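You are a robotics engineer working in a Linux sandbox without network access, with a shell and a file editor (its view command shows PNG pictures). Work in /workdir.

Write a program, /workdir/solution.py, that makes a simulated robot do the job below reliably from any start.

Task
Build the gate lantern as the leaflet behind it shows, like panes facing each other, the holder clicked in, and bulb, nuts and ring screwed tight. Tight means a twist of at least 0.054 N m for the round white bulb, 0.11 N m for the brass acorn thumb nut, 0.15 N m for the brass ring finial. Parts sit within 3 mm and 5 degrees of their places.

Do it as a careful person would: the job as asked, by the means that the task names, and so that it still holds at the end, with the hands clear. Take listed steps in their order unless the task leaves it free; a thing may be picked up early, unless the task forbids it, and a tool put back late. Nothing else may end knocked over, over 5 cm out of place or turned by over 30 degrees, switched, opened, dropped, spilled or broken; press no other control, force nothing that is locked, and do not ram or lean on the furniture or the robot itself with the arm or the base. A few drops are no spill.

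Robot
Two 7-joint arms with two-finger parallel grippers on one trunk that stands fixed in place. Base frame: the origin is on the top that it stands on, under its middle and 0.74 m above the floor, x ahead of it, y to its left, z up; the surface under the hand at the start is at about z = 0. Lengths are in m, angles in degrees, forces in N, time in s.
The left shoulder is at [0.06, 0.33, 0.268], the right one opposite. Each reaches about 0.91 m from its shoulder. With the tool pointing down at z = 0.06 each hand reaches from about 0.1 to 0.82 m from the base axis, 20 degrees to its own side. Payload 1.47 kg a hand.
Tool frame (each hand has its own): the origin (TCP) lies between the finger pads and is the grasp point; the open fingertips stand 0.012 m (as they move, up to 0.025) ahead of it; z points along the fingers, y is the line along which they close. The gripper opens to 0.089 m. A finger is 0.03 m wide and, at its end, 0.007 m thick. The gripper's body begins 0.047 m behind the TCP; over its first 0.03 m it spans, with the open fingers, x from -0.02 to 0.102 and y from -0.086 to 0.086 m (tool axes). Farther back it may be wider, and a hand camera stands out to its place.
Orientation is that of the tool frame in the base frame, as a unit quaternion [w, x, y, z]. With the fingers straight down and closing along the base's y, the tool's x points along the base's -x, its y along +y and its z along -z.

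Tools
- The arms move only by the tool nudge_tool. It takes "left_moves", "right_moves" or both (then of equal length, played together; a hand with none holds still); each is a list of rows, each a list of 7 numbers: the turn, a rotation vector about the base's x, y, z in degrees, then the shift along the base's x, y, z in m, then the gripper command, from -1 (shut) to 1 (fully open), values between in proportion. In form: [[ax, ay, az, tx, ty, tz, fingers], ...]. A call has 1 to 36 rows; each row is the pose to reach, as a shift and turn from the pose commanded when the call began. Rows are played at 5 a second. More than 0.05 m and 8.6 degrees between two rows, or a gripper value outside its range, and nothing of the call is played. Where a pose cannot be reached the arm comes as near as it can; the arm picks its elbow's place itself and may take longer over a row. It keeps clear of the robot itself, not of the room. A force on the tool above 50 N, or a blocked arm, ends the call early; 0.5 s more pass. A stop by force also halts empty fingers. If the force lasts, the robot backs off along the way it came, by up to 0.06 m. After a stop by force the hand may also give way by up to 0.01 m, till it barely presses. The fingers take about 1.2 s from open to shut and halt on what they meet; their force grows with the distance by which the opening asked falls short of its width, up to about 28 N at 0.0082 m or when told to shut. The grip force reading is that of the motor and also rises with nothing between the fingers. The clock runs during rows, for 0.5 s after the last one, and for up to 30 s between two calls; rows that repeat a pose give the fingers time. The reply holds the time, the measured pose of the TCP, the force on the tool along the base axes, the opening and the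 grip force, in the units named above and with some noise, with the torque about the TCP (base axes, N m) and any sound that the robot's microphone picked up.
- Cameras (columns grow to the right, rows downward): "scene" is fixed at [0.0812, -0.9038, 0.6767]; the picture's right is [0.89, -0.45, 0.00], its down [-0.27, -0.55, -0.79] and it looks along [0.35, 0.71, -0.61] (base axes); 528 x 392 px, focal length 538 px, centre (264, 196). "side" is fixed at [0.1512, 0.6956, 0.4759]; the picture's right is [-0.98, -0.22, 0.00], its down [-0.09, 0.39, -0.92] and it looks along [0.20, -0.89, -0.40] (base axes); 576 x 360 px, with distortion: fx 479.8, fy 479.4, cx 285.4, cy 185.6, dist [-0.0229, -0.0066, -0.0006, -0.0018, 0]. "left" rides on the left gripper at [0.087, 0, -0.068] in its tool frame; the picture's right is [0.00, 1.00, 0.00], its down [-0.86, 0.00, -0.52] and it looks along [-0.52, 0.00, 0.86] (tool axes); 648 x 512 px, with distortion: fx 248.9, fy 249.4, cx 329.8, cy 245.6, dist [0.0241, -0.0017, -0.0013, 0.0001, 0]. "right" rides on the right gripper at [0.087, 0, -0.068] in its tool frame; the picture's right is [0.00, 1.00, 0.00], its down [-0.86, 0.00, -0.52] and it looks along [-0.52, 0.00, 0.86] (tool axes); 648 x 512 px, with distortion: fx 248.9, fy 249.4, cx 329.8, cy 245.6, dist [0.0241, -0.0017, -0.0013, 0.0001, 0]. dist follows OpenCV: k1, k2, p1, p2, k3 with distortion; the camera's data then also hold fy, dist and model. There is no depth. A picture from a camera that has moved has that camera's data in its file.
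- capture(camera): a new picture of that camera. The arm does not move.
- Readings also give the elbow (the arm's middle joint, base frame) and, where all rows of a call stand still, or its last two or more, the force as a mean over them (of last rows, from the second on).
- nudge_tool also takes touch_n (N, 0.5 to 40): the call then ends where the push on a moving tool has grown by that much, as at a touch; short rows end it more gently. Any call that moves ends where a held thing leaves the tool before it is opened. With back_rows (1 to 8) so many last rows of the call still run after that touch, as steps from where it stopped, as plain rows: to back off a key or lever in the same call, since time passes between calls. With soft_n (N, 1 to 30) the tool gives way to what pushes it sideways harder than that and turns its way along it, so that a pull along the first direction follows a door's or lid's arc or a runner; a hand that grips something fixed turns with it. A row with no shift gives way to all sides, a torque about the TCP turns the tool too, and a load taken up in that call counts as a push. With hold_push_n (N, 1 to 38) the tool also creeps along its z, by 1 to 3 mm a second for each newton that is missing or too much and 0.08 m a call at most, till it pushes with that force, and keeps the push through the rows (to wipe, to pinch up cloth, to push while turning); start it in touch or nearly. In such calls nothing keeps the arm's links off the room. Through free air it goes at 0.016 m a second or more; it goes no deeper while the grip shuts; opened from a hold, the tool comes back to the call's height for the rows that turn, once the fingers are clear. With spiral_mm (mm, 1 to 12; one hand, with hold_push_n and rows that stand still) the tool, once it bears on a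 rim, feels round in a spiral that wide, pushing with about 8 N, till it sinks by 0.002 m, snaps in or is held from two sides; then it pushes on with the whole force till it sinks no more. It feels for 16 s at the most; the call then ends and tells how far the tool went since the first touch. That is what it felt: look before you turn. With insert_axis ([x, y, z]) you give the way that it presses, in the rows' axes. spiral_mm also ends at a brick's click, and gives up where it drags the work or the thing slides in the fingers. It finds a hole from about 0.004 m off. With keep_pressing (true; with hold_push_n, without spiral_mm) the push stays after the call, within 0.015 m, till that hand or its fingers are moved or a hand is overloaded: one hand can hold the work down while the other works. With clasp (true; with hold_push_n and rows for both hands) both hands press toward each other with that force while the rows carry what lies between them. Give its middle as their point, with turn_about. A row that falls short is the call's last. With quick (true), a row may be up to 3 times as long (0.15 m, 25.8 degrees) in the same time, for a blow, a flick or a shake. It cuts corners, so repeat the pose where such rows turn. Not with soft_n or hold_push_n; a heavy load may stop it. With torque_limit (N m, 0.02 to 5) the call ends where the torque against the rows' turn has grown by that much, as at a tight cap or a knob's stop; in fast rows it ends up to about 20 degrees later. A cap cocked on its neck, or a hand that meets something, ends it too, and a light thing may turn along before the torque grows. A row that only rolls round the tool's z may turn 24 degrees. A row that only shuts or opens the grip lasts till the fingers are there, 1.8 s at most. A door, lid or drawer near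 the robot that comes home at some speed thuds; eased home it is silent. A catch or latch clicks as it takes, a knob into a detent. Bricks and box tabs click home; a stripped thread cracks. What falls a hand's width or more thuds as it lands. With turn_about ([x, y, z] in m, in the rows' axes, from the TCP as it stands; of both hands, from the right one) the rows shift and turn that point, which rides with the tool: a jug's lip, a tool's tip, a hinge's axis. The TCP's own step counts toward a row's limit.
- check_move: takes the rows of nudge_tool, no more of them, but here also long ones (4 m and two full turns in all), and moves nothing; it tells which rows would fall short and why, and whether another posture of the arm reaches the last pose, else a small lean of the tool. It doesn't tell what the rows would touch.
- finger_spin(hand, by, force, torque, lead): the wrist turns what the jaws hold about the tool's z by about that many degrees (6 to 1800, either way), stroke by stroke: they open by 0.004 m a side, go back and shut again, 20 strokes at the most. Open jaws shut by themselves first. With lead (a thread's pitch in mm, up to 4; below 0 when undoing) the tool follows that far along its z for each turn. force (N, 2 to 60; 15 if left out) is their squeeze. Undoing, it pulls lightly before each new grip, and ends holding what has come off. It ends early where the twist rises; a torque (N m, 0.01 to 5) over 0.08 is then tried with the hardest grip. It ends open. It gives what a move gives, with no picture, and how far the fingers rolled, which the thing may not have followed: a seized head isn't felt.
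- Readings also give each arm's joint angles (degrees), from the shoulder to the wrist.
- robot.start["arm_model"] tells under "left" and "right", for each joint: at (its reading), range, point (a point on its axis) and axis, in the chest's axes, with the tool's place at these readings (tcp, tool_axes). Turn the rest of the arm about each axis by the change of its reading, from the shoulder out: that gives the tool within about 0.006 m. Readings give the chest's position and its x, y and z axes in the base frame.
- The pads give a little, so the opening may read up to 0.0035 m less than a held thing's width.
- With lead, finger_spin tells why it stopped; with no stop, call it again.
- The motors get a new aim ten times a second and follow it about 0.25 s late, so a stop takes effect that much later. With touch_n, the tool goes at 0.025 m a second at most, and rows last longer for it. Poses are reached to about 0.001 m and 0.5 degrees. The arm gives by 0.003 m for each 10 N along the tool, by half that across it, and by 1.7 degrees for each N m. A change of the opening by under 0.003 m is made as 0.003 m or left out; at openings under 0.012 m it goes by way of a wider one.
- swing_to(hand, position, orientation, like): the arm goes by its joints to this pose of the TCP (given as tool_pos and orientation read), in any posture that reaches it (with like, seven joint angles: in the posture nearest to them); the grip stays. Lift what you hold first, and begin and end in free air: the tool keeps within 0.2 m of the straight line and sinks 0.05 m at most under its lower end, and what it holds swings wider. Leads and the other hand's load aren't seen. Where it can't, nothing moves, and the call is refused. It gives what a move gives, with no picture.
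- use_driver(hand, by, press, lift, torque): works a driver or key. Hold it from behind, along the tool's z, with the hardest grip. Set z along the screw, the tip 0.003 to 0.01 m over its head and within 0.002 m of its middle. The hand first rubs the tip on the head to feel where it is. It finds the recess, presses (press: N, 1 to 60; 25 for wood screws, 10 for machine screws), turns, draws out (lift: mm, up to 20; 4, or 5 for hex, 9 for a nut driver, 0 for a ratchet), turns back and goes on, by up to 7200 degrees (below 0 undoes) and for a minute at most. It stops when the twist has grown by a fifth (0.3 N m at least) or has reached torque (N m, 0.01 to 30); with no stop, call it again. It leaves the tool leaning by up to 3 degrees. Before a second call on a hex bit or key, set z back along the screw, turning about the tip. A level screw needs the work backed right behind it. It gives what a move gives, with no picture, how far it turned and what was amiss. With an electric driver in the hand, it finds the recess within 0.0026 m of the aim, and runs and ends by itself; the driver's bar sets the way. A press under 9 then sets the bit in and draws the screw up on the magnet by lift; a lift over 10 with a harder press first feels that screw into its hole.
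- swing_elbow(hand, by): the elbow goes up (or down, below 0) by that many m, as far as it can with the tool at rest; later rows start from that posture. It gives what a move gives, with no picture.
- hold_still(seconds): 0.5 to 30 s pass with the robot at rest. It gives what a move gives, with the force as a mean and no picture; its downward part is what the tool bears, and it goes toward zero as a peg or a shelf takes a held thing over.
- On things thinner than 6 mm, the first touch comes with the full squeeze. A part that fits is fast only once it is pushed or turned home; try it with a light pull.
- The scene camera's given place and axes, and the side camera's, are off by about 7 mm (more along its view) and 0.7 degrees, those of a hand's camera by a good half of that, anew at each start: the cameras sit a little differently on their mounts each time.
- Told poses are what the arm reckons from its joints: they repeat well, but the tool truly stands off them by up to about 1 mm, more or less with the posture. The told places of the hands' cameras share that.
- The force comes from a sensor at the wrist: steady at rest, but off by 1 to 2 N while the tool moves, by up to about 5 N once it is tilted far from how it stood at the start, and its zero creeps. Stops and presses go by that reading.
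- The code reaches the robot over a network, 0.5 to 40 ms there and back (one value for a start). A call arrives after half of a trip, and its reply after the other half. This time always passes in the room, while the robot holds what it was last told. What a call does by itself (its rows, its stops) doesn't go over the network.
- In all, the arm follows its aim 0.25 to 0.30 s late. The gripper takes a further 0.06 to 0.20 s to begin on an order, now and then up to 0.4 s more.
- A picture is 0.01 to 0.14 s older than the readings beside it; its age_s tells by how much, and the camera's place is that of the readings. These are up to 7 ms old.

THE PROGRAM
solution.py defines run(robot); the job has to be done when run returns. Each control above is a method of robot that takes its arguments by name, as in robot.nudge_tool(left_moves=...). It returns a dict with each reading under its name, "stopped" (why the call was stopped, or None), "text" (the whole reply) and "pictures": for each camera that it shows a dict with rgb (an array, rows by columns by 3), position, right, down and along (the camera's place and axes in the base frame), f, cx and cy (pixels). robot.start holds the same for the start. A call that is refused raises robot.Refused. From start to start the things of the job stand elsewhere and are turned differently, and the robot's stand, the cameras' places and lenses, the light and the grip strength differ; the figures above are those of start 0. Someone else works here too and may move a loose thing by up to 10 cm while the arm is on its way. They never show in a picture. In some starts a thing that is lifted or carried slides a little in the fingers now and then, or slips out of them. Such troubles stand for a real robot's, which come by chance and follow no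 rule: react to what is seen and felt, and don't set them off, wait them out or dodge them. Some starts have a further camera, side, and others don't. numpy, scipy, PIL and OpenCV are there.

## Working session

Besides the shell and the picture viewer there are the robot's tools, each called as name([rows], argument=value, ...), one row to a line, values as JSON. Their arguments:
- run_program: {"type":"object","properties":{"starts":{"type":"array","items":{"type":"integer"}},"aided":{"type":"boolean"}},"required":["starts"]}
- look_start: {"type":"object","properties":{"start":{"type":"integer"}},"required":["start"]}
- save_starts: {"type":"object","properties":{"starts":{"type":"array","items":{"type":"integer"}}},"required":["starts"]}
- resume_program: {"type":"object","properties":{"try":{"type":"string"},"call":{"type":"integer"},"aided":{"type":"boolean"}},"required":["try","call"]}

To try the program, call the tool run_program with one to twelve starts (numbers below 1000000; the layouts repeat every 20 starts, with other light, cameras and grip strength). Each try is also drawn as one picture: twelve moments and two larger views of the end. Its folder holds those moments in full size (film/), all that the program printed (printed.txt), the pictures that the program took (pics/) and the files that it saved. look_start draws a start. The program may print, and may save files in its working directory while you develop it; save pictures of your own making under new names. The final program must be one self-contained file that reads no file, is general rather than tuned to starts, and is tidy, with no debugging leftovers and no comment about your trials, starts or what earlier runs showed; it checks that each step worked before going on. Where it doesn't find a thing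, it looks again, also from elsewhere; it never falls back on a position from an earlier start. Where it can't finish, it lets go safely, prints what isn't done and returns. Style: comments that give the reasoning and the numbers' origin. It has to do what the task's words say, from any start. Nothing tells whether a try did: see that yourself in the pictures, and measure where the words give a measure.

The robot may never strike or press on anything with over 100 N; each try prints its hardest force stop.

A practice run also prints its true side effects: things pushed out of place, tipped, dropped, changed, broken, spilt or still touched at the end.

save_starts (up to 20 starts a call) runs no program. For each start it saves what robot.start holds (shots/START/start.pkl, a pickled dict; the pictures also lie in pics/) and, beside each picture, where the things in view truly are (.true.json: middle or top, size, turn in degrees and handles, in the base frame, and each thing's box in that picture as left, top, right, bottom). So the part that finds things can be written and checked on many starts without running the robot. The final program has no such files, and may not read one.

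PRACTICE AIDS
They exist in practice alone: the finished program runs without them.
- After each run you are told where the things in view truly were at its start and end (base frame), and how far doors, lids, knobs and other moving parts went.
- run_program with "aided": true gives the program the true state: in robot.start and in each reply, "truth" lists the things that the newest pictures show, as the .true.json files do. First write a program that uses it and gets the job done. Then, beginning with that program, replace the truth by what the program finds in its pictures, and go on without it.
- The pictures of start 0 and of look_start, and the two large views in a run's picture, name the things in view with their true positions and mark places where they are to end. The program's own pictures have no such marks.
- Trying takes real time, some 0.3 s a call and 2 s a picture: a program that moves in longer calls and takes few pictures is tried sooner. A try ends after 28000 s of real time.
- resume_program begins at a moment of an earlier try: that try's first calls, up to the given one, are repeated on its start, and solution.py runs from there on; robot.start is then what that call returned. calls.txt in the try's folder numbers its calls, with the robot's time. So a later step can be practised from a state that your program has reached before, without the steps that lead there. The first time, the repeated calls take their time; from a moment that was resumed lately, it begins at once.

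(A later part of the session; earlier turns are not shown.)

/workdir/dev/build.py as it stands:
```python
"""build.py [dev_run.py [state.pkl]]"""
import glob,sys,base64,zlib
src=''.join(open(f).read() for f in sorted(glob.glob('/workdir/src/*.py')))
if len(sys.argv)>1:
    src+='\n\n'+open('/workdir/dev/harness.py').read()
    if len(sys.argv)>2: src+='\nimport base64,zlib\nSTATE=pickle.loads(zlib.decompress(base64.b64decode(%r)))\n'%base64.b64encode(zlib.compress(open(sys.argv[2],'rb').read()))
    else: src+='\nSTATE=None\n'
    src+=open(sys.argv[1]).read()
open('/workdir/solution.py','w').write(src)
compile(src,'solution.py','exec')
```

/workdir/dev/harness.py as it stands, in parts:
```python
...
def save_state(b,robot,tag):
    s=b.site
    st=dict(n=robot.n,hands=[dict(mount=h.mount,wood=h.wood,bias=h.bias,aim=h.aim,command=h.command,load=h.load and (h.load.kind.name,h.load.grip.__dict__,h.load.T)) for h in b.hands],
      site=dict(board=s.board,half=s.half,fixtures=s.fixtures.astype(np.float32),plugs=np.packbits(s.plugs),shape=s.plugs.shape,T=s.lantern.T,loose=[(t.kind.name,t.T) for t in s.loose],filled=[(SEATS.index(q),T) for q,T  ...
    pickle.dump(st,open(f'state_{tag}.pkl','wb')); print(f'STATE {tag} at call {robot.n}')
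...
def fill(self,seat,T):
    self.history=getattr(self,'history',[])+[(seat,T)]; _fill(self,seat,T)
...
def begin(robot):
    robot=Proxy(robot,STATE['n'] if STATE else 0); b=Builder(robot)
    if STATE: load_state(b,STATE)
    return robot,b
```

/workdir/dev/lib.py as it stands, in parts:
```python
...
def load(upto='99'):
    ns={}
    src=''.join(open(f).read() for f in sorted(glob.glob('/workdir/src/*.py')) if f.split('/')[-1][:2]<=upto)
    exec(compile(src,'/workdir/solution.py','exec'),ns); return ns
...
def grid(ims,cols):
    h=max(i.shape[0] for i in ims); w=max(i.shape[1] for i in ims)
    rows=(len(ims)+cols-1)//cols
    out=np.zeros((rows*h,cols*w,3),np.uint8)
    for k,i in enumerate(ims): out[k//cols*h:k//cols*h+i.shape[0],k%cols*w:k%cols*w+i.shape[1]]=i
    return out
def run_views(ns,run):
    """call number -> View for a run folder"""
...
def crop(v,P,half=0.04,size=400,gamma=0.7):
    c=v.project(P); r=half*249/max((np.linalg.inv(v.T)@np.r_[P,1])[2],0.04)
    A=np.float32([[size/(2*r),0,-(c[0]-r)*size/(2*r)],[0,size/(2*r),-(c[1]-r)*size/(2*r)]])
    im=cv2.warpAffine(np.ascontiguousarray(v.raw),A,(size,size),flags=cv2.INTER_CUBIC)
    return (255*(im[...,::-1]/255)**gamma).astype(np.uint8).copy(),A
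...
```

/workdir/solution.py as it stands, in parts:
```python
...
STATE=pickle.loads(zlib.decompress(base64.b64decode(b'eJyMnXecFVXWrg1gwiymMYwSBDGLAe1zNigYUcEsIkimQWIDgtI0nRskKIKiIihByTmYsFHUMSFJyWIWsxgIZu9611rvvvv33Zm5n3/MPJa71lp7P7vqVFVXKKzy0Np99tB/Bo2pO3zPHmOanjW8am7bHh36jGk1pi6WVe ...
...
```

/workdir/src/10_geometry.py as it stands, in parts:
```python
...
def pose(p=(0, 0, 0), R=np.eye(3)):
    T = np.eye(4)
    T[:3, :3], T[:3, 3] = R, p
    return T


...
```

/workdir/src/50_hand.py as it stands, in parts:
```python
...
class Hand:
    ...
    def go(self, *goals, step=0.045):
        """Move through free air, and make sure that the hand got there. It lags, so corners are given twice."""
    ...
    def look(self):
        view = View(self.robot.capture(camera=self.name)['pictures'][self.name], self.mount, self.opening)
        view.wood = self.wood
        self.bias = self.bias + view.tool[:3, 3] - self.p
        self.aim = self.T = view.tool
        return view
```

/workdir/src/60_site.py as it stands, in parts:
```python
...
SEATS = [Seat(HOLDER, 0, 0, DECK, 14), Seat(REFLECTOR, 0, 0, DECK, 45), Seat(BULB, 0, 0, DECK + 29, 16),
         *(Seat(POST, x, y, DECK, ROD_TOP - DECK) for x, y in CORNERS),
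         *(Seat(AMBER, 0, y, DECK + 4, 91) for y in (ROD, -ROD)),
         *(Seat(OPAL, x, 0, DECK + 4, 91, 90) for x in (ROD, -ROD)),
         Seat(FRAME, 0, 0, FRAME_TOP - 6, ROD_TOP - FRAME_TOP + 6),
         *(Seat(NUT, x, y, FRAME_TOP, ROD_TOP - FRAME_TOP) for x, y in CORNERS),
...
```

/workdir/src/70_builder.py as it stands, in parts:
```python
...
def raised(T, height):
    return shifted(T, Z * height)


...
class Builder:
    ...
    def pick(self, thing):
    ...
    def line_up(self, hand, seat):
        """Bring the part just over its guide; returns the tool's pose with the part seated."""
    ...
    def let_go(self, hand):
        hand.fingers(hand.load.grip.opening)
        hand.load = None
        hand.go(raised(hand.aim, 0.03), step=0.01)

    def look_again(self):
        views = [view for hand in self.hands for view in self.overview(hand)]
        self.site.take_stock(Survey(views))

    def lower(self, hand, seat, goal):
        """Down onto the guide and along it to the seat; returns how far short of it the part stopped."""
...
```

```bash
cd /workdir; cat src/50_hand.py src/60_site.py src/70_builder.py
```

```text
# ---------------------------------------------------------------- one arm

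class Trouble(Exception):
    """A step went wrong in a way that a fresh look and another attempt may mend."""


class Hand:
    """Rows count from the commanded pose, which is never told, so it is kept here as aim.
    Poses are those that the hand camera's place implies: they scatter less than the tool's readings."""

    def __init__(self, robot, name, hands):
        self.robot, self.name, self.hands = robot, name, hands
        self.side = 1 if name == 'left' else -1
        self.shoulder = np.array(robot.start['arm_model'][name]['point'][0][:2]) + robot.start['chest position'][:2]
        self.mount, self.wood, self.bias = np.eye(4), None, np.zeros(3)
        self.read(robot.start)
        self.aim, self.command = self.T, WIDEST
        self.load = None

    def read(self, reply):
        w, x, y, z = reply[self.name + '_orientation']
        self.T = pose(reply[self.name + '_tool_pos'] + self.bias, Rotation.from_quat([x, y, z, w]).as_matrix())
        self.force = np.array(reply[self.name + '_wrist_force'])
        self.moment = np.array(reply[self.name + '_moment'])
        self.opening = reply[self.name + '_opening']
        self.joints = np.array(reply[self.name + '_joint angles'])

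    def call(self, tool, **arguments):
        try:
            self.reply = getattr(self.robot, tool)(**arguments)
        except self.robot.Refused as refusal:
            raise Trouble(f'{tool} was refused: {refusal}')
        for hand in self.hands:
            hand.read(self.reply)
        return self.reply

    @property
    def p(self):
        return self.T[:3, 3]

    def roll(self, T):
        """The wrist's turn from the middle of its range, where the camera points away from the shoulder."""
        return wrap(lean_and_facing(T[:3, :3])[1] - heading(T[:2, 3] - self.shoulder))

    def strain(self, T):
        """0 for an easy pose; over 1 near the end of the wrist's turn (150 degrees) or of the reach (0.69 m)."""
        wrist = T[:2, 3] - 0.2 * T[:2, 2]
        return max((self.roll(T) / 150) ** 4, (np.linalg.norm(wrist - self.shoulder) / 0.69) ** 16)

    def rows(self, poses):
        fingers = float(np.clip(2 * self.command / WIDEST - 1, -1, 1))
        return [[*map(float, rotvec(T[:3, :3] @ self.aim[:3, :3].T)), *map(float, T[:3, 3] - self.aim[:3, 3]), fingers]
                for T in poses]

    def play(self, poses, **options):
        """Run through the poses; returns why that stopped early, or None."""
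        for k in range(0, len(poses), 36):
            part = poses[k:k + 36]
            reply = self.call('nudge_tool', **{self.name + '_moves': self.rows(part)}, **options)
            if reply['stopped']:
                self.aim = self.T
                return reply['stopped']
            self.aim = part[-1]
        return None

    def line(self, start, goal, step=0.045):
        """Poses from start to goal; the wrist turns the way that keeps it inside its range."""
        (lean0, _), (lean1, _) = lean_and_facing(start[:3, :3]), lean_and_facing(goal[:3, :3])
        p0, p1, roll0, roll1 = start[:3, 3], goal[:3, 3], self.roll(start), self.roll(goal)
        if abs(wrap(roll1 - roll0)) < 30:
            roll1 = roll0 + wrap(roll1 - roll0)
        azimuth0 = heading(p0[:2] - self.shoulder)
        spin = roll1 - roll0 + wrap(heading(p1[:2] - self.shoulder) - azimuth0)
        n = int(np.ceil(max(np.linalg.norm(p1 - p0) / step, (abs(spin) + np.linalg.norm(lean1 - lean0)) / 8, 1)))
        return [pose(p0 + s * (p1 - p0), turn(lean0 + s * (lean1 - lean0), 1) @ down(azimuth0 + roll0 + s * spin))
                for s in np.arange(1, n + 1) / n]

    def go(self, *goals, step=0.045):
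        """Move through free air, and make sure that the hand got there. It lags, so corners are given twice."""
        poses = []
        for goal in goals:
            poses += poses[-1:] + self.line(poses[-1] if poses else self.aim, goal, step)
        stop = self.play(poses)
        off = goals[-1] @ inv(self.T)
        if stop or np.linalg.norm(self.p - goals[-1][:3, 3]) > 4 * MM or np.linalg.norm(rotvec(off[:3, :3])) > 2:
            self.aim = self.T
            raise Trouble(f'the {self.name} hand did not get to {goals[-1][:3, 3].round(3)}: {stop}')

    def feel(self, *legs, touch=4.0):
        """Move by legs of (goal, step for each row) till something is touched; True if so."""
        poses = []
        for goal, step in legs:
            poses += self.line(poses[-1] if poses else self.aim, goal, step)
        return self.play(poses, touch_n=touch) is not None

    def press(self, line, most, done=lambda: False):
        """Push down along the vertical through a pose, in steps of some 3 N. The arm's give also carries the
        tool sideways and tips it, so each step takes that back."""
        zero = self.force[2]
        for _ in range(25):
            error = (line[:3, 3] - self.p) * [1, 1, 0]
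            self.play([pose(self.aim[:3, 3] + error - 2 * MM * Z, line[:3, :3] @ self.T[:3, :3].T @ self.aim[:3, :3])])
            if done() or self.force[2] - zero > most:
                break

    def fingers(self, opening):
        self.command = opening
        self.play([self.aim])

    def look(self):
        view = View(self.robot.capture(camera=self.name)['pictures'][self.name], self.mount, self.opening)
        view.wood = self.wood
        self.bias = self.bias + view.tool[:3, 3] - self.p
        self.aim = self.T = view.tool
        return view


# ---------------------------------------------------------------- what stands where

class Seat:
    """A part's place on the base. entry is how far above it the part first meets what guides it."""

    def __init__(self, kind, x, y, z, entry, yaw=0):
        self.kind, self.T, self.entry = kind, pose(np.array([x, y, z]) * MM, turn(Z, yaw)), entry * MM


CORNERS = [(ROD, ROD), (ROD, -ROD), (-ROD, -ROD), (-ROD, ROD)]
FRAME_TOP = DECK + 95 + 6
SEATS = [Seat(HOLDER, 0, 0, DECK, 14), Seat(REFLECTOR, 0, 0, DECK, 45), Seat(BULB, 0, 0, DECK + 29, 16),
         *(Seat(POST, x, y, DECK, ROD_TOP - DECK) for x, y in CORNERS),
         *(Seat(AMBER, 0, y, DECK + 4, 91) for y in (ROD, -ROD)),
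         *(Seat(OPAL, x, 0, DECK + 4, 91, 90) for x in (ROD, -ROD)),
         Seat(FRAME, 0, 0, FRAME_TOP - 6, ROD_TOP - FRAME_TOP + 6),
         *(Seat(NUT, x, y, FRAME_TOP, ROD_TOP - FRAME_TOP) for x, y in CORNERS),
         Seat(ROOF, 0, 0, FRAME_TOP - 6, 23), Seat(DISC, 0, 0, FRAME_TOP + 45, 18), Seat(RING, 0, 0, FRAME_TOP + 55, 8)]

# Large and plain things come first: their footprints are then barred to the others.
SEARCH_ORDER = (FRAME, ROOF, POST, DISC, AMBER, BULB, OPAL, HOLDER, REFLECTOR, RING, NUT)
# What carries a part at the start stays behind: a rack, two blocks, a peg.
CARRIERS = {AMBER: box(-32, 32, -9, 9, 0, 22), OPAL: box(-32, 32, -9, 9, 0, 22),
            DISC: lathe([(3, -10), (3, 14), (0, 14)]) + lathe([(14, -10), (14, 0), (0, 0)])}


class Site:
    def __init__(self, survey, base):
        self.base, self.filled, self.loose = base, [], []
        self.board, self.half = survey.board()
        self.lantern = Thing(BASE, base.T)
        # The leaflet leans back from 15 mm behind the board, 0.56 m for each m of height.
        z, y = np.meshgrid(np.arange(0, 0.27, 0.008), np.arange(-self.half[1], self.half[1], 0.008))
        self.fixtures = apply(self.board, np.c_[self.half[0] + 0.015 + 0.56 * z.ravel(), y.ravel(), z.ravel() - BOARD])
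        self.survey = survey
        self.plugs = ndimage.binary_dilation(survey.vote('vivid', 6 * MM) > 0.5)

    def beyond_board(self, points):
        """How far each point lies outside the board's edges, across its depth and its length."""
        return np.abs(apply(inv(self.board), points)[..., :2]) - self.half

    def floor(self, points):
        """The height of what lies under each point: the board, a lead's plug, or the bare top."""
        cells = np.clip(((points[:, :2] - self.survey.corner) / Survey.CELL).round().astype(int), 0,
                        np.array(self.plugs.shape) - 1)
        return np.where(self.beyond_board(points).max(1) < 2 * MM, BOARD, self.plugs[tuple(cells.T)] * 9 * MM)

    def obstacles(self, near, but=None):
        points = np.concatenate([self.fixtures, self.lantern.skin] + [t.skin for t in self.loose if t is not but])
        return points[np.linalg.norm(points[:, :2] - near[:2], axis=1) < 0.22]

    @property
    def top(self):
        return self.lantern.skin[:, 2].max()

    def wanted(self, kind):
        return sum(seat.kind is kind and seat not in self.filled for seat in SEATS)

    def take_stock(self, survey):
        """Find all parts that are not yet built in: on the board if they are there, else anywhere but the leaflet."""
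        flat = np.dstack([survey.grid, np.zeros(survey.grid.shape[:2])])
        leaflet = apply(inv(self.board), flat)[..., 0] > self.half[0] + 15 * MM
        off_board = self.beyond_board(flat).max(-1)
        self.loose = []
        for kind in SEARCH_ORDER:
            for barred in (off_board > (50 * MM if kind is RING else 0), False):
                missing = self.wanted(kind) - sum(thing.kind is kind for thing in self.loose)
                if missing:
                    self.loose += survey.find(kind, missing, [self.lantern] + self.loose, leaflet | barred)

    def note_carriers(self):
        stands = self.survey.find(STAND, 1, [self.lantern] + [t for t in self.loose if t.kind is not BULB])
        self.fixtures = np.concatenate([self.fixtures] + [stand.skin for stand in stands]
                                       + [apply(t.T, CARRIERS[t.kind].skin()) for t in self.loose if t.kind in CARRIERS])

    def fill(self, seat, T):
        """Add the part, at this pose on the base, to the lantern's model."""
        self.filled.append(seat)
        self.lantern = Thing(self.lantern.kind.joined(seat.kind, T), self.lantern.T)


# ---------------------------------------------------------------- the work

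def backed(T, distance):
    """A tool's pose drawn back along its own z."""
    return shifted(T, -T[:3, 2] * distance)


def raised(T, height):
    return shifted(T, Z * height)


class Load:
    """A part in a hand: its pose in the tool's frame."""

    def __init__(self, kind, grip, T):
        self.kind, self.grip, self.T = kind, grip, T


class Builder:
    def __init__(self, robot):
        self.hands = []
        self.hands += [Hand(robot, name, self.hands) for name in ('right', 'left')]
        self.site = None

    def other(self, hand):
        return self.hands[hand is self.hands[0]]

    # ---- getting about

    def travel(self, hand, goal):
        """Up, over everything on the board, and down."""
        top = self.site.top if self.site else BOARD + ROD_TOP * MM
        points = np.r_[[Z * 0.025], apply(hand.load.T, hand.load.kind.skin) if hand.load else np.zeros((0, 3))]
        hang = max(-(points @ T[2, :3]).min() for T in (hand.aim, goal))
        level = top + hang + 25 * MM
        corners = [raised(T, level - T[2, 3]) for T in (hand.aim, goal) if T[2, 3] < level - 2 * MM]
        hand.go(*corners, goal)

    def park(self, hand):
        rest = pose([0.3, 0.47 * hand.side, 0.3], down(0))
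        if np.linalg.norm(hand.p - rest[:3, 3]) > 0.02:
            self.travel(hand, rest)

    # ---- looking

    def overview(self, hand):
        """Pictures of this hand's half of the work top; the camera looks down and back under the hand."""
        self.park(self.other(hand))
        hand.command, views = WIDEST, []
        for x, y, facing in ((0.4, 0.4, 0), (0.25, 0.28, -90), (0.4, 0.22, 0), (0.45, 0.12, -90), (0.4, 0.02, 0)):
            self.travel(hand, pose([x, y * hand.side, 0.26], down(facing * hand.side)))
            views.append(hand.look())
        return views

    def get_bearings(self):
        """Look over the work top, find the base, learn from it how the cameras sit, then find the parts."""
        views, base = [], None
        for hand in self.hands:
            own = self.overview(hand)
            hand.wood = wood_colour(own)
            for view in own:
                view.wood = hand.wood
            base = base or next(iter(Survey(own).find(BASE)), None)
            if not base:
                raise Trouble('the base is not in sight')
            azimuth = heading(base.T[:2, 3] - hand.shoulder)
            for roll in (-135, -45, 45, 135):
                hand.go(pose([*base.T[:2, 3], 0.19], down(azimuth + roll)))
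                own.append(hand.look())
            hand.mount, error = calibrate(own[-4:], base)
            print(hand.name, 'mount', (hand.mount[:3, 3] / MM).round(2), rotvec(hand.mount[:3, :3]).round(2), error)
            for view in own:
                view.remount(hand.mount)
            base = refine(base, own[-4:], 10)
            views += own
        self.site = Site(Survey(views), Thing(BASE, moved(base.T, np.r_[0, 0, 0, 0, 0, wrap(heading(base.T[:3, 0]), 90) - heading(base.T[:3, 0])], base.T)))
        self.site.take_stock(self.site.survey)
        self.site.note_carriers()

    def sight_lantern(self, view, blockers=()):
        """The base is loose, and each arm errs in its own way: so it is found anew in the picture at hand."""
        lantern = self.site.lantern
        shifts = patch(3, 0.75)
        T = pose([*lantern.T[:2, 3], BOARD], turn(Z, heading(lantern.T[:3, 0])))
        T = shifted(T, shifts[likeness(lantern.kind.mesh, T, [view], shifts, blockers).argmax()])
        T = fit(lantern.kind.mesh, T, [view], raised(T, 0.06), (2, 2, 0.4, 0.06, 0.06, 1.5), blockers, reaches=(3, 2, 1.5, 1.5))
        merit = likeness(lantern.kind.mesh, T, [view], blockers=blockers)[0]
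        print('  lantern', (T[:3, 3] / MM).round(2), rotvec(T[:3, :3]).round(2), round(merit, 2))
        if merit < LIKE:
            raise Trouble('the base is not where it was')
        lantern.T = T

    def sight_load(self, hand, view):
        """Between the pads a part can slide, and turn about the line along which they close."""
        load = hand.load
        spread = (1.5, 0.3, 0.7, 0.3, 1.5, 0.5 if load.kind.period else 0.01)
        T = fit(load.kind.mesh, view.tool @ load.T, [view], view.tool @ pose(Z * 0.015), spread, held_in=view)
        merit = likeness(load.kind.mesh, T, [view], held_in=view)[0]
        change = inv(view.tool) @ T @ inv(load.T)
        print('  load', ((inv(view.tool) @ T - load.T)[:3, 3] / MM).round(2), rotvec(change[:3, :3]).round(2), round(merit, 2))
        load.T = inv(view.tool) @ T

    # ---- taking a part

    def choose(self, thing, grips, hands):
        """The hand and grip with the most room round the fingers and the easiest pose."""
        points = self.site.obstacles(thing.middle, but=thing)
        options = []
        for grip in grips:
            tool = thing.T @ grip.tool
            room = min(clearance(tool, grip, points), ROOMY)
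            options += [(room + grip.merit - 4 * MM * hand.strain(tool), room, hand, grip)
                        for hand in hands if hand.strain(tool) < 1]
        if not options:
            raise Trouble(f'the {thing.kind.name} is out of reach')
        score, room, hand, grip = max(options, key=lambda option: option[0])
        print('  grip', hand.name, round(room / MM, 1), round(hand.roll(thing.T @ grip.tool)), grip.opening)
        return hand, grip

    def pick(self, thing):
        kind = thing.kind
        hands = sorted(self.hands, key=lambda hand: np.linalg.norm(thing.middle[:2] + self.site.lantern.T[:2, 3] * 0 - hand.shoulder))
        hand, grip = self.choose(thing, grips_from_above(kind), [self.hands[int(thing.middle[1] > self.site.lantern.T[1, 3])]])
        self.park(self.other(hand))
        over = (apply(inv(grip.tool), kind.skin)[:, 2].min() - fingertip(grip.opening)) * -1 + 12 * MM
        hand.command = max(grip.opening, min(grip.opening + 0.02, 0.06))
        self.travel(hand, backed(thing.T @ grip.tool, over))
        seen = refine(thing, [hand.look()], 5, (-4, -2, 0, 2, 4) if kind.period else (0,))
        print('  seen', ((seen.T - thing.T)[:3, 3] / MM).round(1), round(heading(seen.T[:3, 0]) - heading(thing.T[:3, 0]), 1), round(seen.merit, 2))
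        if seen.merit < LIKE:
            raise Trouble(f'the {kind.name} is not where it was')
        thing.T = seen.T
        goal = thing.T @ grip.tool
        hand.command = grip.opening
        hand.go(backed(goal, over), backed(goal, over))
        if hand.feel((goal, 5 * MM)):
            raise Trouble(f'the fingers met something by the {kind.name}')
        hand.fingers(grip.width - 9 * MM if grip.width > 0.022 else 0)
        if not grip.width - 4 * MM < hand.opening < grip.width + 1.5 * MM:
            raise Trouble(f'the fingers did not close on the {kind.name}')
        hand.load = Load(kind, grip, inv(grip.tool))
        self.site.loose.remove(thing)
        hand.go(raised(hand.aim, 0.03), step=0.008)
        return hand

    # ---- putting it in

    def facing_for(self, hand, seat):
        """The seat's pose, turned in one of the ways that come to the same, with room for the gripper."""
        load, points = hand.load, self.site.obstacles(self.site.lantern.T[:3, 3])
        options = []
        for yaw in range(0, 360, load.kind.period or 15):
            T = seat.T @ pose(R=turn(Z, yaw))
            tool = self.site.lantern.T @ T @ inv(load.T)
            options.append((min(clearance(tool, load.grip, points), ROOMY) - 4 * MM * hand.strain(tool), T))
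        print('  place score', round(max(o[0] for o in options) / MM, 1))
        return max(options, key=lambda option: option[0])[1]

    def line_up(self, hand, seat):
        """Bring the part just over its guide; returns the tool's pose with the part seated."""
        place = self.facing_for(hand, seat)
        self.travel(hand, raised(self.site.lantern.T @ place @ inv(hand.load.T), seat.entry + 10 * MM))
        for _ in range(3):
            view = hand.look()
            self.sight_load(hand, view)
            self.sight_lantern(view, [hand.load.kind.mesh.at(view.tool @ hand.load.T)])
            goal = self.site.lantern.T @ place @ inv(hand.load.T)
            error = np.linalg.norm(goal[:2, 3] - hand.p[:2])
            hand.go(raised(goal, seat.entry + 5 * MM), step=0.01)
            if error < 1.5 * MM:
                break
        return place, goal

    def let_go(self, hand):
        hand.fingers(hand.load.grip.opening)
        hand.load = None
        hand.go(raised(hand.aim, 0.03), step=0.01)

    def look_again(self):
        views = [view for hand in self.hands for view in self.overview(hand)]
        self.site.take_stock(Survey(views))

    def lower(self, hand, seat, goal):
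        """Down onto the guide and along it to the seat; returns how far short of it the part stopped."""
        for dx, dy in ((0, 0), (1, 0), (-1, 0), (0, 1), (0, -1), (1, 1), (-1, -1), (1, -1), (-1, 1)):
            line = shifted(goal, goal[:3, :3] @ (dx, dy, 0) * 0.9 * MM)
            if dx or dy:
                hand.go(raised(hand.aim, 2.5 * MM), raised(line, hand.aim[2, 3] + 2.5 * MM - line[2, 3]))
            legs = [(raised(line, seat.entry - 4 * MM), 1 * MM)] if seat.entry > 10 * MM else []
            if seat.entry > 14 * MM:
                legs.append((raised(line, 5 * MM), 5 * MM))
            hand.feel(*legs, (raised(line, -5 * MM), 1 * MM), touch=3)
            short = hand.p[2] - goal[2, 3]
            print('  short', round(short / MM, 1), 'entry', seat.entry / MM, (dx, dy))
            if short < seat.entry - 3 * MM:
                break
        return short
```

View /workdir/start0/pics/000_scene.png

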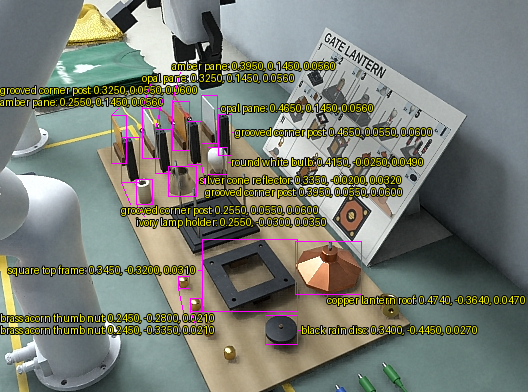

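```bash
cd /workdir; cat dev/lib.py dev/dims.py; ls v | head -100; ls runs/011_start9 runs/011_start9/pics; cat runs/011_start9/printed.txt | cut -c1-260
```

```text
import glob,pickle,json
import numpy as np, cv2
def load(upto='99'):
    ns={}
    src=''.join(open(f).read() for f in sorted(glob.glob('/workdir/src/*.py')) if f.split('/')[-1][:2]<=upto)
    exec(compile(src,'/workdir/solution.py','exec'),ns); return ns
def overlay(view,items,scale=4,crop=None,pad=12,size=None):
    """items: list of meshes (world)"""
    pts=[]
    for m in items:
        P=view.outline(m,[o for o in items if o is not m],spacing=1.5)[0]
        pts.append(view.project(P))
    allp=np.concatenate(pts)
    h,w=view.smooth.shape[:2]
    if crop is None:
        if len(allp)==0: crop=(0,0,w,h)
        else: crop=(max(0,int(allp[:,0].min())-pad),max(0,int(allp[:,1].min())-pad),min(w,int(allp[:,0].max())+pad),min(h,int(allp[:,1].max())+pad))
    x0,y0,x1,y1=crop
    if size: scale=size/max(x1-x0,y1-y0)
    im=np.clip(255*(view.smooth[y0:y1,x0:x1,::-1]/255)**0.75,0,255).astype(np.uint8)
    im=cv2.resize(im,None,fx=scale,fy=scale,interpolation=cv2.INTER_CUBIC)
    for uv in allp:
        u,v=(uv-[x0,y0]+0.5)*scale-0.5
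        cv2.circle(im,(int(round(u*16)),int(round(v*16))),12,(0,0,255) ,-1,cv2.LINE_AA,4)
    if size:
        out=np.zeros((size,size,3),np.uint8); out[:im.shape[0],:im.shape[1]]=im[:size,:size]; im=out
    return im
def grid(ims,cols):
    h=max(i.shape[0] for i in ims); w=max(i.shape[1] for i in ims)
    rows=(len(ims)+cols-1)//cols
    out=np.zeros((rows*h,cols*w,3),np.uint8)
    for k,i in enumerate(ims): out[k//cols*h:k//cols*h+i.shape[0],k%cols*w:k%cols*w+i.shape[1]]=i
    return out
def run_views(ns,run):
    """call number -> View for a run folder"""
    import os
    L=pickle.load(open(f'/workdir/runs/{run}/looks.pkl','rb'))
    fs=sorted((f for f in glob.glob(f'/workdir/runs/{run}/pics/*.json') if not os.path.basename(f).startswith('000') and 'true' not in f and ('left' in f or 'right' in f)),key=lambda f:int(os.path.basename(f).split('_')[0]))
    fs=fs[-len(L):] if len(fs)>len(L) else fs
    out={}; final={l['hand']:l for l in L}
    for l,f in zip(L,fs):
        pic=json.load(open(f)); pic['rgb']=cv2.imread(f[:-5]+'.png')[...,::-1]
        v=ns['View'](pic,final[l['hand']]['mount'],l['opening']); v.wood=final[l['hand']]['wood']; v.load=l['load']; v.hand=l['hand']; v.raw=pic['rgb']; out[l['n']]=v
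    return out
def crop(v,P,half=0.04,size=400,gamma=0.7):
    c=v.project(P); r=half*249/max((np.linalg.inv(v.T)@np.r_[P,1])[2],0.04)
    A=np.float32([[size/(2*r),0,-(c[0]-r)*size/(2*r)],[0,size/(2*r),-(c[1]-r)*size/(2*r)]])
    im=cv2.warpAffine(np.ascontiguousarray(v.raw),A,(size,size),flags=cv2.INTER_CUBIC)
    return (255*(im[...,::-1]/255)**gamma).astype(np.uint8).copy(),A
def crop_over(v,P,meshes=(),half=0.04,size=400,held=False,blockers=()):
    im,A=crop(v,P,half,size)
    for m in meshes:
        for uv in v.project(v.outline(m,[o for o in meshes if o is not m]+list(blockers),held,spacing=1.5)[0]):
            u,w=A@np.r_[uv,1]; cv2.circle(im,(int(round(u*16)),int(round(w*16))),12,(0,0,255),-1,cv2.LINE_AA,4)
    return im
from lib import *
globals().update(load('40'))
def outline_e(self,mesh,blockers=(),held=False,spacing=2.0):
    a, b = mesh.ends[:, 0], mesh.ends[:, 1]
    facing = np.einsum('ijk,ik->ij', mesh.normals, self.eye - (a + b) / 2) > 0
    drawn = np.flatnonzero((facing[:, 0] != facing[:, 1]) | (facing[:, 0] & mesh.crease))
    length = np.minimum(np.linalg.norm(self.project(a[drawn]) - self.project(b[drawn]), axis=1), 600) / spacing
    ends = np.cumsum(length); marks = np.arange(0.5, ends[-1], 1.0); k = np.searchsorted(ends, marks)
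    edge, t = drawn[k], 1 - (ends[k] - marks) / length[k]
    points = a[edge] + t[:, None] * (b - a)[edge]
    keep = self.inside(self.project(points)) if held else self.sees(points)
    for solid in (mesh, *blockers,*([gripper_mesh(self.opening).at(self.tool)] if held else [])): keep[keep] = ~self.hidden(points[keep], solid)
    return points[keep], unit(b - a)[edge[keep]], edge[keep], t[keep]
def fit_dims(make,D,free,cases,reaches=(4,3,3,2,2,1.5,1.5),spread=(1,1,1,2,2,2),vs=0.3):
    """cases: list of [T, views]; each view gets its own small shift"""
    nv=sum(len(c[1]) for c in cases); N=len(free)+6*len(cases)+3*nv; tot=np.zeros(N)
    sig=np.r_[np.full(len(free),3.),np.tile(spread,len(cases)),np.full(3*nv,vs)]
    for reach in reaches:
        m=make(D); dm=[(make({**D,k:D[k]+0.002}).ends-m.ends)/0.002 for k in free]
        A=np.diag(sig**-2.); b=-tot/sig**2; vi=len(free)+6*len(cases); res=[]
        for ci,(T,views) in enumerate(cases):
            for v in views:
                P,dr,e,t=outline_e(v,m.at(shifted(T,tot[vi:vi+3]*MM)),held=getattr(v,'held',False))
                if len(P)>4:
                    uv,n,rate=v.across(P,dr); off,st=v.edges_near(uv,n,reach); rate=np.einsum('nij,nj->ni',rate,n)
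                    w=(ramp(st,3,28)/(1+(4*off/reach)**2)/0.6)**2; J=np.zeros((len(P),N))
                    for i,d in enumerate(dm): J[:,i]=((d[e,0]*(1-t[:,None])+d[e,1]*t[:,None])@T[:3,:3].T*rate).sum(1)
                    c=len(free)+6*ci; J[:,c:c+6]=np.c_[rate*MM,np.radians(np.cross(P-T[:3,3],rate))]; J[:,vi:vi+3]=rate*MM
                    A+=J.T@(J*w[:,None]); b+=J.T@(w*off); res.append(np.abs(off[st>15]))
                vi+=3
        x=np.linalg.solve(A,b); tot+=x
        for i,k in enumerate(free): D[k]+=x[i]
        for ci,c in enumerate(cases): c[0]=moved(c[0],x[len(free)+6*ci:][:6],pose(c[0][:3,3]))
    print({k:round(float(v),2) for k,v in D.items()},'res',np.median(np.concatenate(res)).round(2))
    return D
a.png
b.png
scenes.png
runs/011_start9:
calls.txt
film
film.png
looks.pkl
pics
printed.txt
solution.py
state_bulb_over.pkl
state_holder.pkl
state_reflector_over.pkl

runs/011_start9/pics:
079_left.json
079_left.png
082_left.json
082_left.png
085_right.json
085_right.png
088_right.json
088_right.png
090_right.json
090_right.png
092_right.json
092_right.png
095_right.json
095_right.png
098_left.json
098_left.png
101_left.json
101_left.png
103_left.json
103_left.png
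105_left.json
105_left.png
108_left.json
108_left.png
111_left.json
111_left.png
117_left.json
117_left.png
123_left.json
123_left.png
126_left.json
126_left.png
132_left.json
132_left.png
136_left.json
136_left.png
144_left.json
144_left.png
   [48] t=100.2 nudge l 25 {'touch_n': 3} p=[350.6, -53.7, 90.1] F=[0.5, -0.2, -0.2] Mz=0.0 w=26.0/20.2 stopped in row 15: TOUCH
  short 8.0 entry 14.0 (0, 0)
   [49] t=100.9 nudge l 1  p=[350.3, -54.1, 90.0] F=[0.1, 2.2, 2.7] Mz=0.0 w=26.0/20.6 
   [50] t=101.7 nudge l 1  p=[350.1, -54.9, 89.3] F=[0.0, 2.5, 4.8] Mz=0.01 w=26.0/20.3 
   [51] t=102.5 nudge l 1  p=[350.5, -55.6, 87.7] F=[-0.3, 1.8, 6.9] Mz=0.02 w=26.0/20.3 
   [52] t=103.2 nudge l 1  p=[350.7, -55.5, 87.5] F=[0.3, 0.8, 7.9] Mz=0.0 w=26.0/20.3 
   [53] t=104.0 nudge l 1  p=[350.8, -55.4, 87.3] F=[0.3, -0.2, 9.7] Mz=0.01 w=26.0/20.2 
   [54] t=104.7 nudge l 1  p=[350.6, -55.2, 87.0] F=[1.1, -1.8, 11.1] Mz=0.01 w=26.0/20.3 
   [55] t=105.5 nudge l 1  p=[350.3, -54.5, 85.9] F=[0.7, -0.9, 13.7] Mz=0.02 w=26.0/20.0 
   [56] t=106.3 nudge l 1  p=[350.7, -55.0, 85.1] F=[-0.2, 0.5, 15.6] Mz=0.02 w=26.0/19.9 
   [57] t=107.1 nudge l 1  p=[349.9, -53.6, 81.1] F=[0.9, -1.9, 11.8] Mz=0.01 w=26.0/20.6 heard: snap
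   [58] t=107.8 nudge l 1  p=[350.1, -53.6, 79.9] F=[0.8, 0.8, 14.2] Mz=0.01 w=26.0/20.5 
   [59] t=108.8 nudge l 2  p=[349.9, -53.8, 80.0] F=[0.9, 2.6, 0.9] Mz=0.0 w=26.0/20.2 
above [-0.3  0.6 -2.1] [ 0.04 -0.27 -0.11] [0.01 0.01 0.  ]
   [60] t=109.9 nudge l 1  p=[349.6, -54.4, 80.0] F=[0.2, 0.0, 0.0] Mz=0.0 w=38.1/0.0 
   [61] t=111.1 nudge l 3  p=[349.5, -55.6, 111.1] F=[0.4, -0.1, 0.0] Mz=0.0 w=38.1/0.0 
   [62] capture left
STATE holder at call 62
  grip left 6.0 13 0.046
   [63] t=114.3 nudge l 13  p=[347.4, 61.3, 87.4] F=[0.6, 0.0, 0.0] Mz=0.01 w=60.1/0.0 
   [64] capture left
  seen [ 2.7  4.7 -0. ] -0.0 0.0
TROUBLE the reflector is not where it was
   [65] t=117.7 nudge l 14  p=[300.0, 471.9, 301.2] F=[0.3, -0.1, 0.5] Mz=0.01 w=60.1/0.1 
   [66] t=119.6 nudge r 3  p=[399.4, -400.7, 260.6] F=[0.0, 0.3, 0.0] Mz=0.01 w=88.9/0.1 
   [67] capture right
   [68] t=123.4 nudge r 12  p=[250.6, -279.8, 259.8] F=[0.2, 0.1, 0.4] Mz=0.01 w=88.9/0.1 
   [69] capture right
   [70] t=126.3 nudge r 12  p=[400.3, -219.8, 260.3] F=[0.4, 0.0, 0.0] Mz=0.01 w=88.9/0.1 
   [71] capture right
   [72] t=129.3 nudge r 12  p=[449.7, -120.6, 259.6] F=[0.3, 0.0, 0.1] Mz=0.0 w=88.9/0.1 
   [73] capture right
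   [74] t=132.2 nudge r 12  p=[399.5, -20.3, 259.9] F=[0.4, 0.2, 0.0] Mz=-0.01 w=88.9/0.0 
   [75] capture right
   [76] t=135.8 nudge r 11  p=[300.3, -470.3, 300.4] F=[0.3, 0.2, 0.1] Mz=-0.01 w=88.9/0.1 
   [77] t=136.9 nudge l 3  p=[400.0, 401.2, 260.3] F=[0.8, 0.1, 0.2] Mz=0.0 w=88.9/0.1 
   [78] capture left
   [79] t=139.9 nudge l 12  p=[250.3, 281.5, 261.0] F=[0.3, 0.0, -0.1] Mz=0.01 w=88.9/0.0 
   [80] capture left
   [81] t=142.9 nudge l 12  p=[399.8, 220.4, 261.3] F=[0.2, 0.4, 0.3] Mz=0.0 w=88.9/0.1 
   [82] capture left
   [83] t=145.8 nudge l 12  p=[450.0, 120.8, 260.3] F=[0.5, 0.5, 0.3] Mz=0.0 w=88.9/0.0 
   [84] capture left
   [85] t=148.8 nudge l 12  p=[399.1, 20.2, 260.9] F=[0.4, 0.5, 0.3] Mz=0.0 w=88.9/0.0 
   [86] capture left
  grip left 6.0 36 0.046
   [87] t=159.1 nudge l 7  p=[358.7, 112.7, 88.4] F=[0.2, 0.1, -0.2] Mz=0.0 w=60.1/0.0 
   [88] capture left
  seen [-0.4 -0.1 -0. ] -0.0 0.6
   [89] t=160.2 nudge l 3  p=[357.9, 111.8, 87.6] F=[0.1, 0.3, 0.1] Mz=0.0 w=46.0/0.1 
   [90] t=161.8 nudge l 5 {'touch_n': 4.0} p=[357.6, 112.0, 66.9] F=[0.5, 0.1, 0.3] Mz=0.01 w=46.0/0.1 
   [91] t=162.9 nudge l 1  p=[357.6, 111.9, 66.9] F=[0.2, 0.2, 0.5] Mz=0.01 w=34.3/20.7 
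   [92] t=164.2 nudge l 4  p=[358.4, 112.1, 97.1] F=[0.5, 0.1, 0.1] Mz=0.0 w=34.3/20.2 
  place score 4.1
   [93] t=167.2 nudge l 11  p=[350.3, -53.6, 139.2] F=[0.5, 0.2, -0.1] Mz=0.01 w=34.3/20.1 
   [94] capture left
  load [-0.48 -0.08  0.23] [ 0.04 -0.07 -0.  ] 0.57
  lantern [350.4  -55.35  11.6 ] [-0.05 -0.01  0.08] 0.69
   [95] t=168.1 nudge l 1  p=[351.3, -54.2, 135.0] F=[0.0, 0.5, 0.1] Mz=0.0 w=34.3/20.3 
STATE reflector_over at call 95
   [96] t=173.6 nudge l 28 {'touch_n': 3} p=[351.2, -54.8, 85.0] F=[0.1, 0.5, 0.7] Mz=0.01 w=34.3/20.4 stopped in row 25: TOUCH
  short -0.1 entry 45.0 (0, 0)
   [97] t=174.8 nudge l 1  p=[351.3, -54.8, 84.9] F=[0.1, 0.4, 0.3] Mz=0.01 w=46.0/0.0 
   [98] t=175.9 nudge l 3  p=[351.4, -54.0, 115.1] F=[0.2, 0.4, 0.2] Mz=0.01 w=46.0/0.1 
   [99] capture left
  grip left 6.0 -9 0.053000000000000005
   [100] t=178.5 nudge l 10  p=[415.4, 75.3, 120.4] F=[0.0, 0.3, -0.2] Mz=0.02 w=60.1/0.2 
   [101] capture left
  seen [-0.3 -0.4 -0. ] 0.0 0.7
   [102] t=179.7 nudge l 3  p=[415.3, 75.2, 120.3] F=[0.3, 0.3, 0.3] Mz=0.01 w=53.2/0.1 
   [103] t=181.9 nudge l 8 {'touch_n': 4.0} p=[415.8, 75.1, 81.2] F=[0.2, 0.2, 0.3] Mz=0.0 w=53.2/0.1 
   [104] t=183.0 nudge l 1  p=[415.9, 75.0, 81.3] F=[0.3, 0.3, 0.6] Mz=0.0 w=39.6/16.5 
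   [105] t=184.3 nudge l 4  p=[415.6, 75.1, 111.8] F=[0.3, 0.4, -0.2] Mz=0.0 w=39.6/16.0 
  place score 6.0
   [106] t=187.1 nudge l 11  p=[350.4, -55.4, 154.7] F=[0.3, -0.1, 0.1] Mz=0.0 w=39.6/16.0 
   [107] capture left
  load [-0.89 -0.07  0.59] [ 0.01  0.19 -0.  ] 0.56
  lantern [350.52 -54.77  12.03] [-0.02 -0.01  0.05] 0.75
   [108] t=187.9 nudge l 1  p=[351.6, -53.8, 150.1] F=[0.0, 0.5, 0.0] Mz=0.01 w=39.6/16.2 
STATE bulb_over at call 108
   [109] t=191.7 nudge l 24 {'touch_n': 3} p=[351.1, -54.3, 135.1] F=[0.4, -0.3, -0.5] Mz=0.01 w=39.6/17.1 stopped in row 16: TOUCH
above [-0.   0.6  5.7] [ 0.12  0.4  -0.08] [-0.05  0.03  0.01]
   [110] capture left
   [111] t=220.6 finge l  {'by': 360, 'force': 12, 'torque': 0.07, 'lead': 2} p=[351.3, -54.9, 133.3] F=[0.2, 0.2, 0.1] Mz=0.0 w=58.3/0.1 fingers rolled: 360.0 strokes: 4
above [-0.2 -0.2  4.3] [ 0.75  0.13 -0.44] [-0.04  0.02  0.  ]
   [112] t=250.3 finge l  {'by': 360, 'force': 12, 'torque': 0.07, 'lead': 2} p=[350.6, -55.4, 130.4] F=[0.1, 0.6, 0.1] Mz=0.01 w=58.3/0.0 fingers rolled: 360.0 strokes: 4
above [-0.9 -0.7  1.4] [ 0.88  0.45 -0.48] [-0.09  0.03  0.01]
   [113] t=287.5 finge l  {'by': 360, 'force': 12, 'torque': 0.07, 'lead': 2} p=[350.7, -56.0, 127.3] F=[0.4, 0.2, -0.2] Mz=0.01 w=58.7/0.0 fingers rolled: 350.0 strokes: 5 stopped: the twist at the wrist rose to the torque asked for
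above [-0.8 -1.3 -1.7] [1.04 0.51 6.05] [-0.03  0.06  0.01]
   [114] t=299.9 finge l  {'by': 360, 'force': 12, 'torque': 0.07, 'lead': 2} p=[350.6, -56.0, 127.2] F=[0.3, 0.3, 0.3] Mz=0.01 w=58.7/0.0 fingers rolled: 2.0 strokes: 2 stopped: the twist at the wrist rose to the torque asked for
above [-0.9 -1.3 -1.8] [0.97 0.66 3.99] [-0.05  0.04  0.01]
   [115] capture left
```

```bash
cd /workdir; cat > dev/r2.py <<'EOF'
def get(b,kind):
    for k in range(2):
        try: return b.pick([t for t in b.site.loose if t.kind is kind][0])
        except Trouble as e: print('TROUBLE',e); b.look_again()
def run(robot):
    STATE['n']=115
    robot,b=begin(robot); hand=b.hands[1]; hand.aim=hand.T; hand.command=0.058; hand.load=None
    hand.go(raised(hand.aim,0.05)); b.site.fill(SEATS[2],raised(SEATS[2].T,-0.002)); save_state(b,robot,'bulb')
    for i in range(3,12):
        seat=SEATS[i]
        hand=get(b,seat.kind)
        place,goal=b.line_up(hand,seat); save_state(b,robot,f'{i}_over')
        short=b.lower(hand,seat,goal)
        if short>0.006: hand.look(); return
        b.let_go(hand); hand.look(); b.site.fill(seat,place); save_state(b,robot,f'{i}_done')
EOF
python dev/build.py dev/r2.py runs/011_start9/state_bulb_over.pkl
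```

```text
(no output)
```

resume_program(try="011_start9", call=115)

```text
start 9: the program ran to its end; ended at 321 s after 12 calls; force stops 0; side effects: la post3 is still touched; picture: runs/012_start9/film.png
truly, at the start (base frame, m): silver cone reflector middle [0.347, 0.06, 0.032], turned -76.0 degrees; grooved corner post middle [0.255, 0.155, 0.06], turned -90.0 degrees; amber pane middle [0.255, 0.245, 0.056], turned -90.0 degrees; grooved corner post middle [0.325, 0.155, 0.06], turned -90.0 degrees; opal pane middle [0.325, 0.245, 0.056], turned -90.0 degrees; grooved corner post middle [0.395, 0.155, 0.06], turned -90.0 degrees; amber pane middle [0.395, 0.245, 0.056], turned -90.0 degrees; grooved corner post middle [0.465, 0.155, 0.06], turned -90.0 degrees; opal pane middle [0.465, 0.245, 0.056], turned -90.0 degrees; square top frame middle [0.345, -0.22, 0.031], turned -90.0 degrees; copper lantern roof middle [0.47, -0.22, 0.047], turned -90.0 degrees; black rain disc middle [0.34, -0.345, 0.027], turned -90.0 degrees; ivory lamp holder middle [0.255, 0.07, 0.035], turned -90.0 degrees; round white bulb middle [0.415, 0.075, 0.049], turned -90.0 degrees; brass acorn thumb nut middle [0.245, -0.18, 0.021], turned -90.0 degrees; brass acorn thumb nut middle [0.245, -0.235, 0.021], turned -90.0 degrees
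truly, at the end (base frame, m): silver cone reflector middle [0.35, -0.055, 0.05], turned -88.0 degrees; grooved corner post middle [0.255, 0.155, 0.06], turned -90.0 degrees; amber pane middle [0.255, 0.245, 0.056], turned -90.0 degrees; grooved corner post middle [0.325, 0.155, 0.06], turned -90.0 degrees; opal pane middle [0.325, 0.245, 0.056], turned -90.0 degrees; grooved corner post middle [0.395, 0.155, 0.06], turned -90.0 degrees; amber pane middle [0.395, 0.245, 0.056], turned -90.0 degrees; grooved corner post middle [0.396, -0.009, 0.089], turned 180.0 degrees; opal pane middle [0.465, 0.245, 0.056], turned -90.0 degrees; square top frame middle [0.345, -0.22, 0.031], turned -90.0 degrees; copper lantern roof middle [0.47, -0.22, 0.047], turned -90.0 degrees; black rain disc middle [0.34, -0.345, 0.027], turned -90.0 degrees; ivory lamp holder middle [0.35, -0.055, 0.053], turned -126.0 degrees; round white bulb middle [0.35, -0.056, 0.094], turned -88.0 degrees; brass acorn thumb nut middle [0.245, -0.18, 0.021], turned -90.0 degrees; brass acorn thumb nut middle [0.245, -0.235, 0.021], turned -90.0 degrees
   [116] t=300.9 nudge l 2  p=[350.3, -56.5, 177.6] F=[0.0, 0.5, -0.1] Mz=0.01 w=58.7/0.0 
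STATE bulb at call 116
  grip left 6.0 24 0.030000000000000002
   [117] t=303.6 nudge l 11  p=[465.4, 155.7, 144.8] F=[0.5, 0.7, 0.4] Mz=-0.01 w=49.5/0.0 
   [118] capture left
  seen [-0.8  0.  -0. ] -0.4 0.6
   [119] t=304.8 nudge l 3  p=[465.0, 155.1, 144.4] F=[0.3, 0.4, 0.2] Mz=0.02 w=29.7/0.1 
   [120] t=306.8 nudge l 7 {'touch_n': 4.0} p=[464.8, 155.0, 110.5] F=[0.6, 0.4, 0.3] Mz=0.01 w=29.7/0.1 
   [121] t=307.9 nudge l 1  p=[464.8, 155.0, 110.4] F=[0.4, 0.5, 0.3] Mz=0.01 w=18.0/24.4 
   [122] t=309.2 nudge l 4  p=[464.9, 155.3, 140.6] F=[0.5, 0.7, -0.5] Mz=0.0 w=18.0/25.1 
  place score 6.0
   [123] t=313.4 nudge l 18  p=[396.8, -7.6, 247.5] F=[0.1, 0.3, -0.4] Mz=0.01 w=18.0/24.9 
   [124] capture left
  load [-1.09 -0.56  1.26] [ 0.37 -0.53 -0.16] 0.5
  lantern [350.67 -55.55  11.89] [-0.02 -0.01  0.03] 0.82
   [125] t=314.3 nudge l 1  p=[396.2, -9.9, 244.5] F=[0.7, 0.1, -0.2] Mz=0.01 w=18.0/25.0 
STATE 3_over at call 125
   [126] t=321.1 nudge l 36 {'touch_n': 3} p=[396.5, -9.0, 140.1] F=[0.5, 1.6, 0.1] Mz=0.02 w=18.0/24.8 stopped in row 32: TOUCH
  short 11.2 entry 110.0 (0, 0)
   [127] capture left
```

```bash
cd /workdir; cat > dev/t10.py <<'EOF'
from lib import *
import sys
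ns=load(); globals().update(ns)
V=run_views(ns,'012_start9'); print(V.keys())
L=pose([0.35067,-0.05555,0.012])
ims=[]
for k in (124,127):
    v=V[k]
    ims.append(crop(v,np.array([0.396,-0.009,0.15 if k==124 else 0.07]),0.07,600)[0])
cv2.imwrite('/workdir/v/a.png',grid(ims,2))
EOF
cd dev; python t10.py; ls ../runs/012_start9/film
```

```text
dict_keys([118, 124, 127])
00_96s.png
01_107s.png
02_114s.png
03_132s.png
04_140s.png
05_159s.png
06_168s.png
07_188s.png
08_221s.png
09_288s.png
10_304s.png
11_321s.png
```

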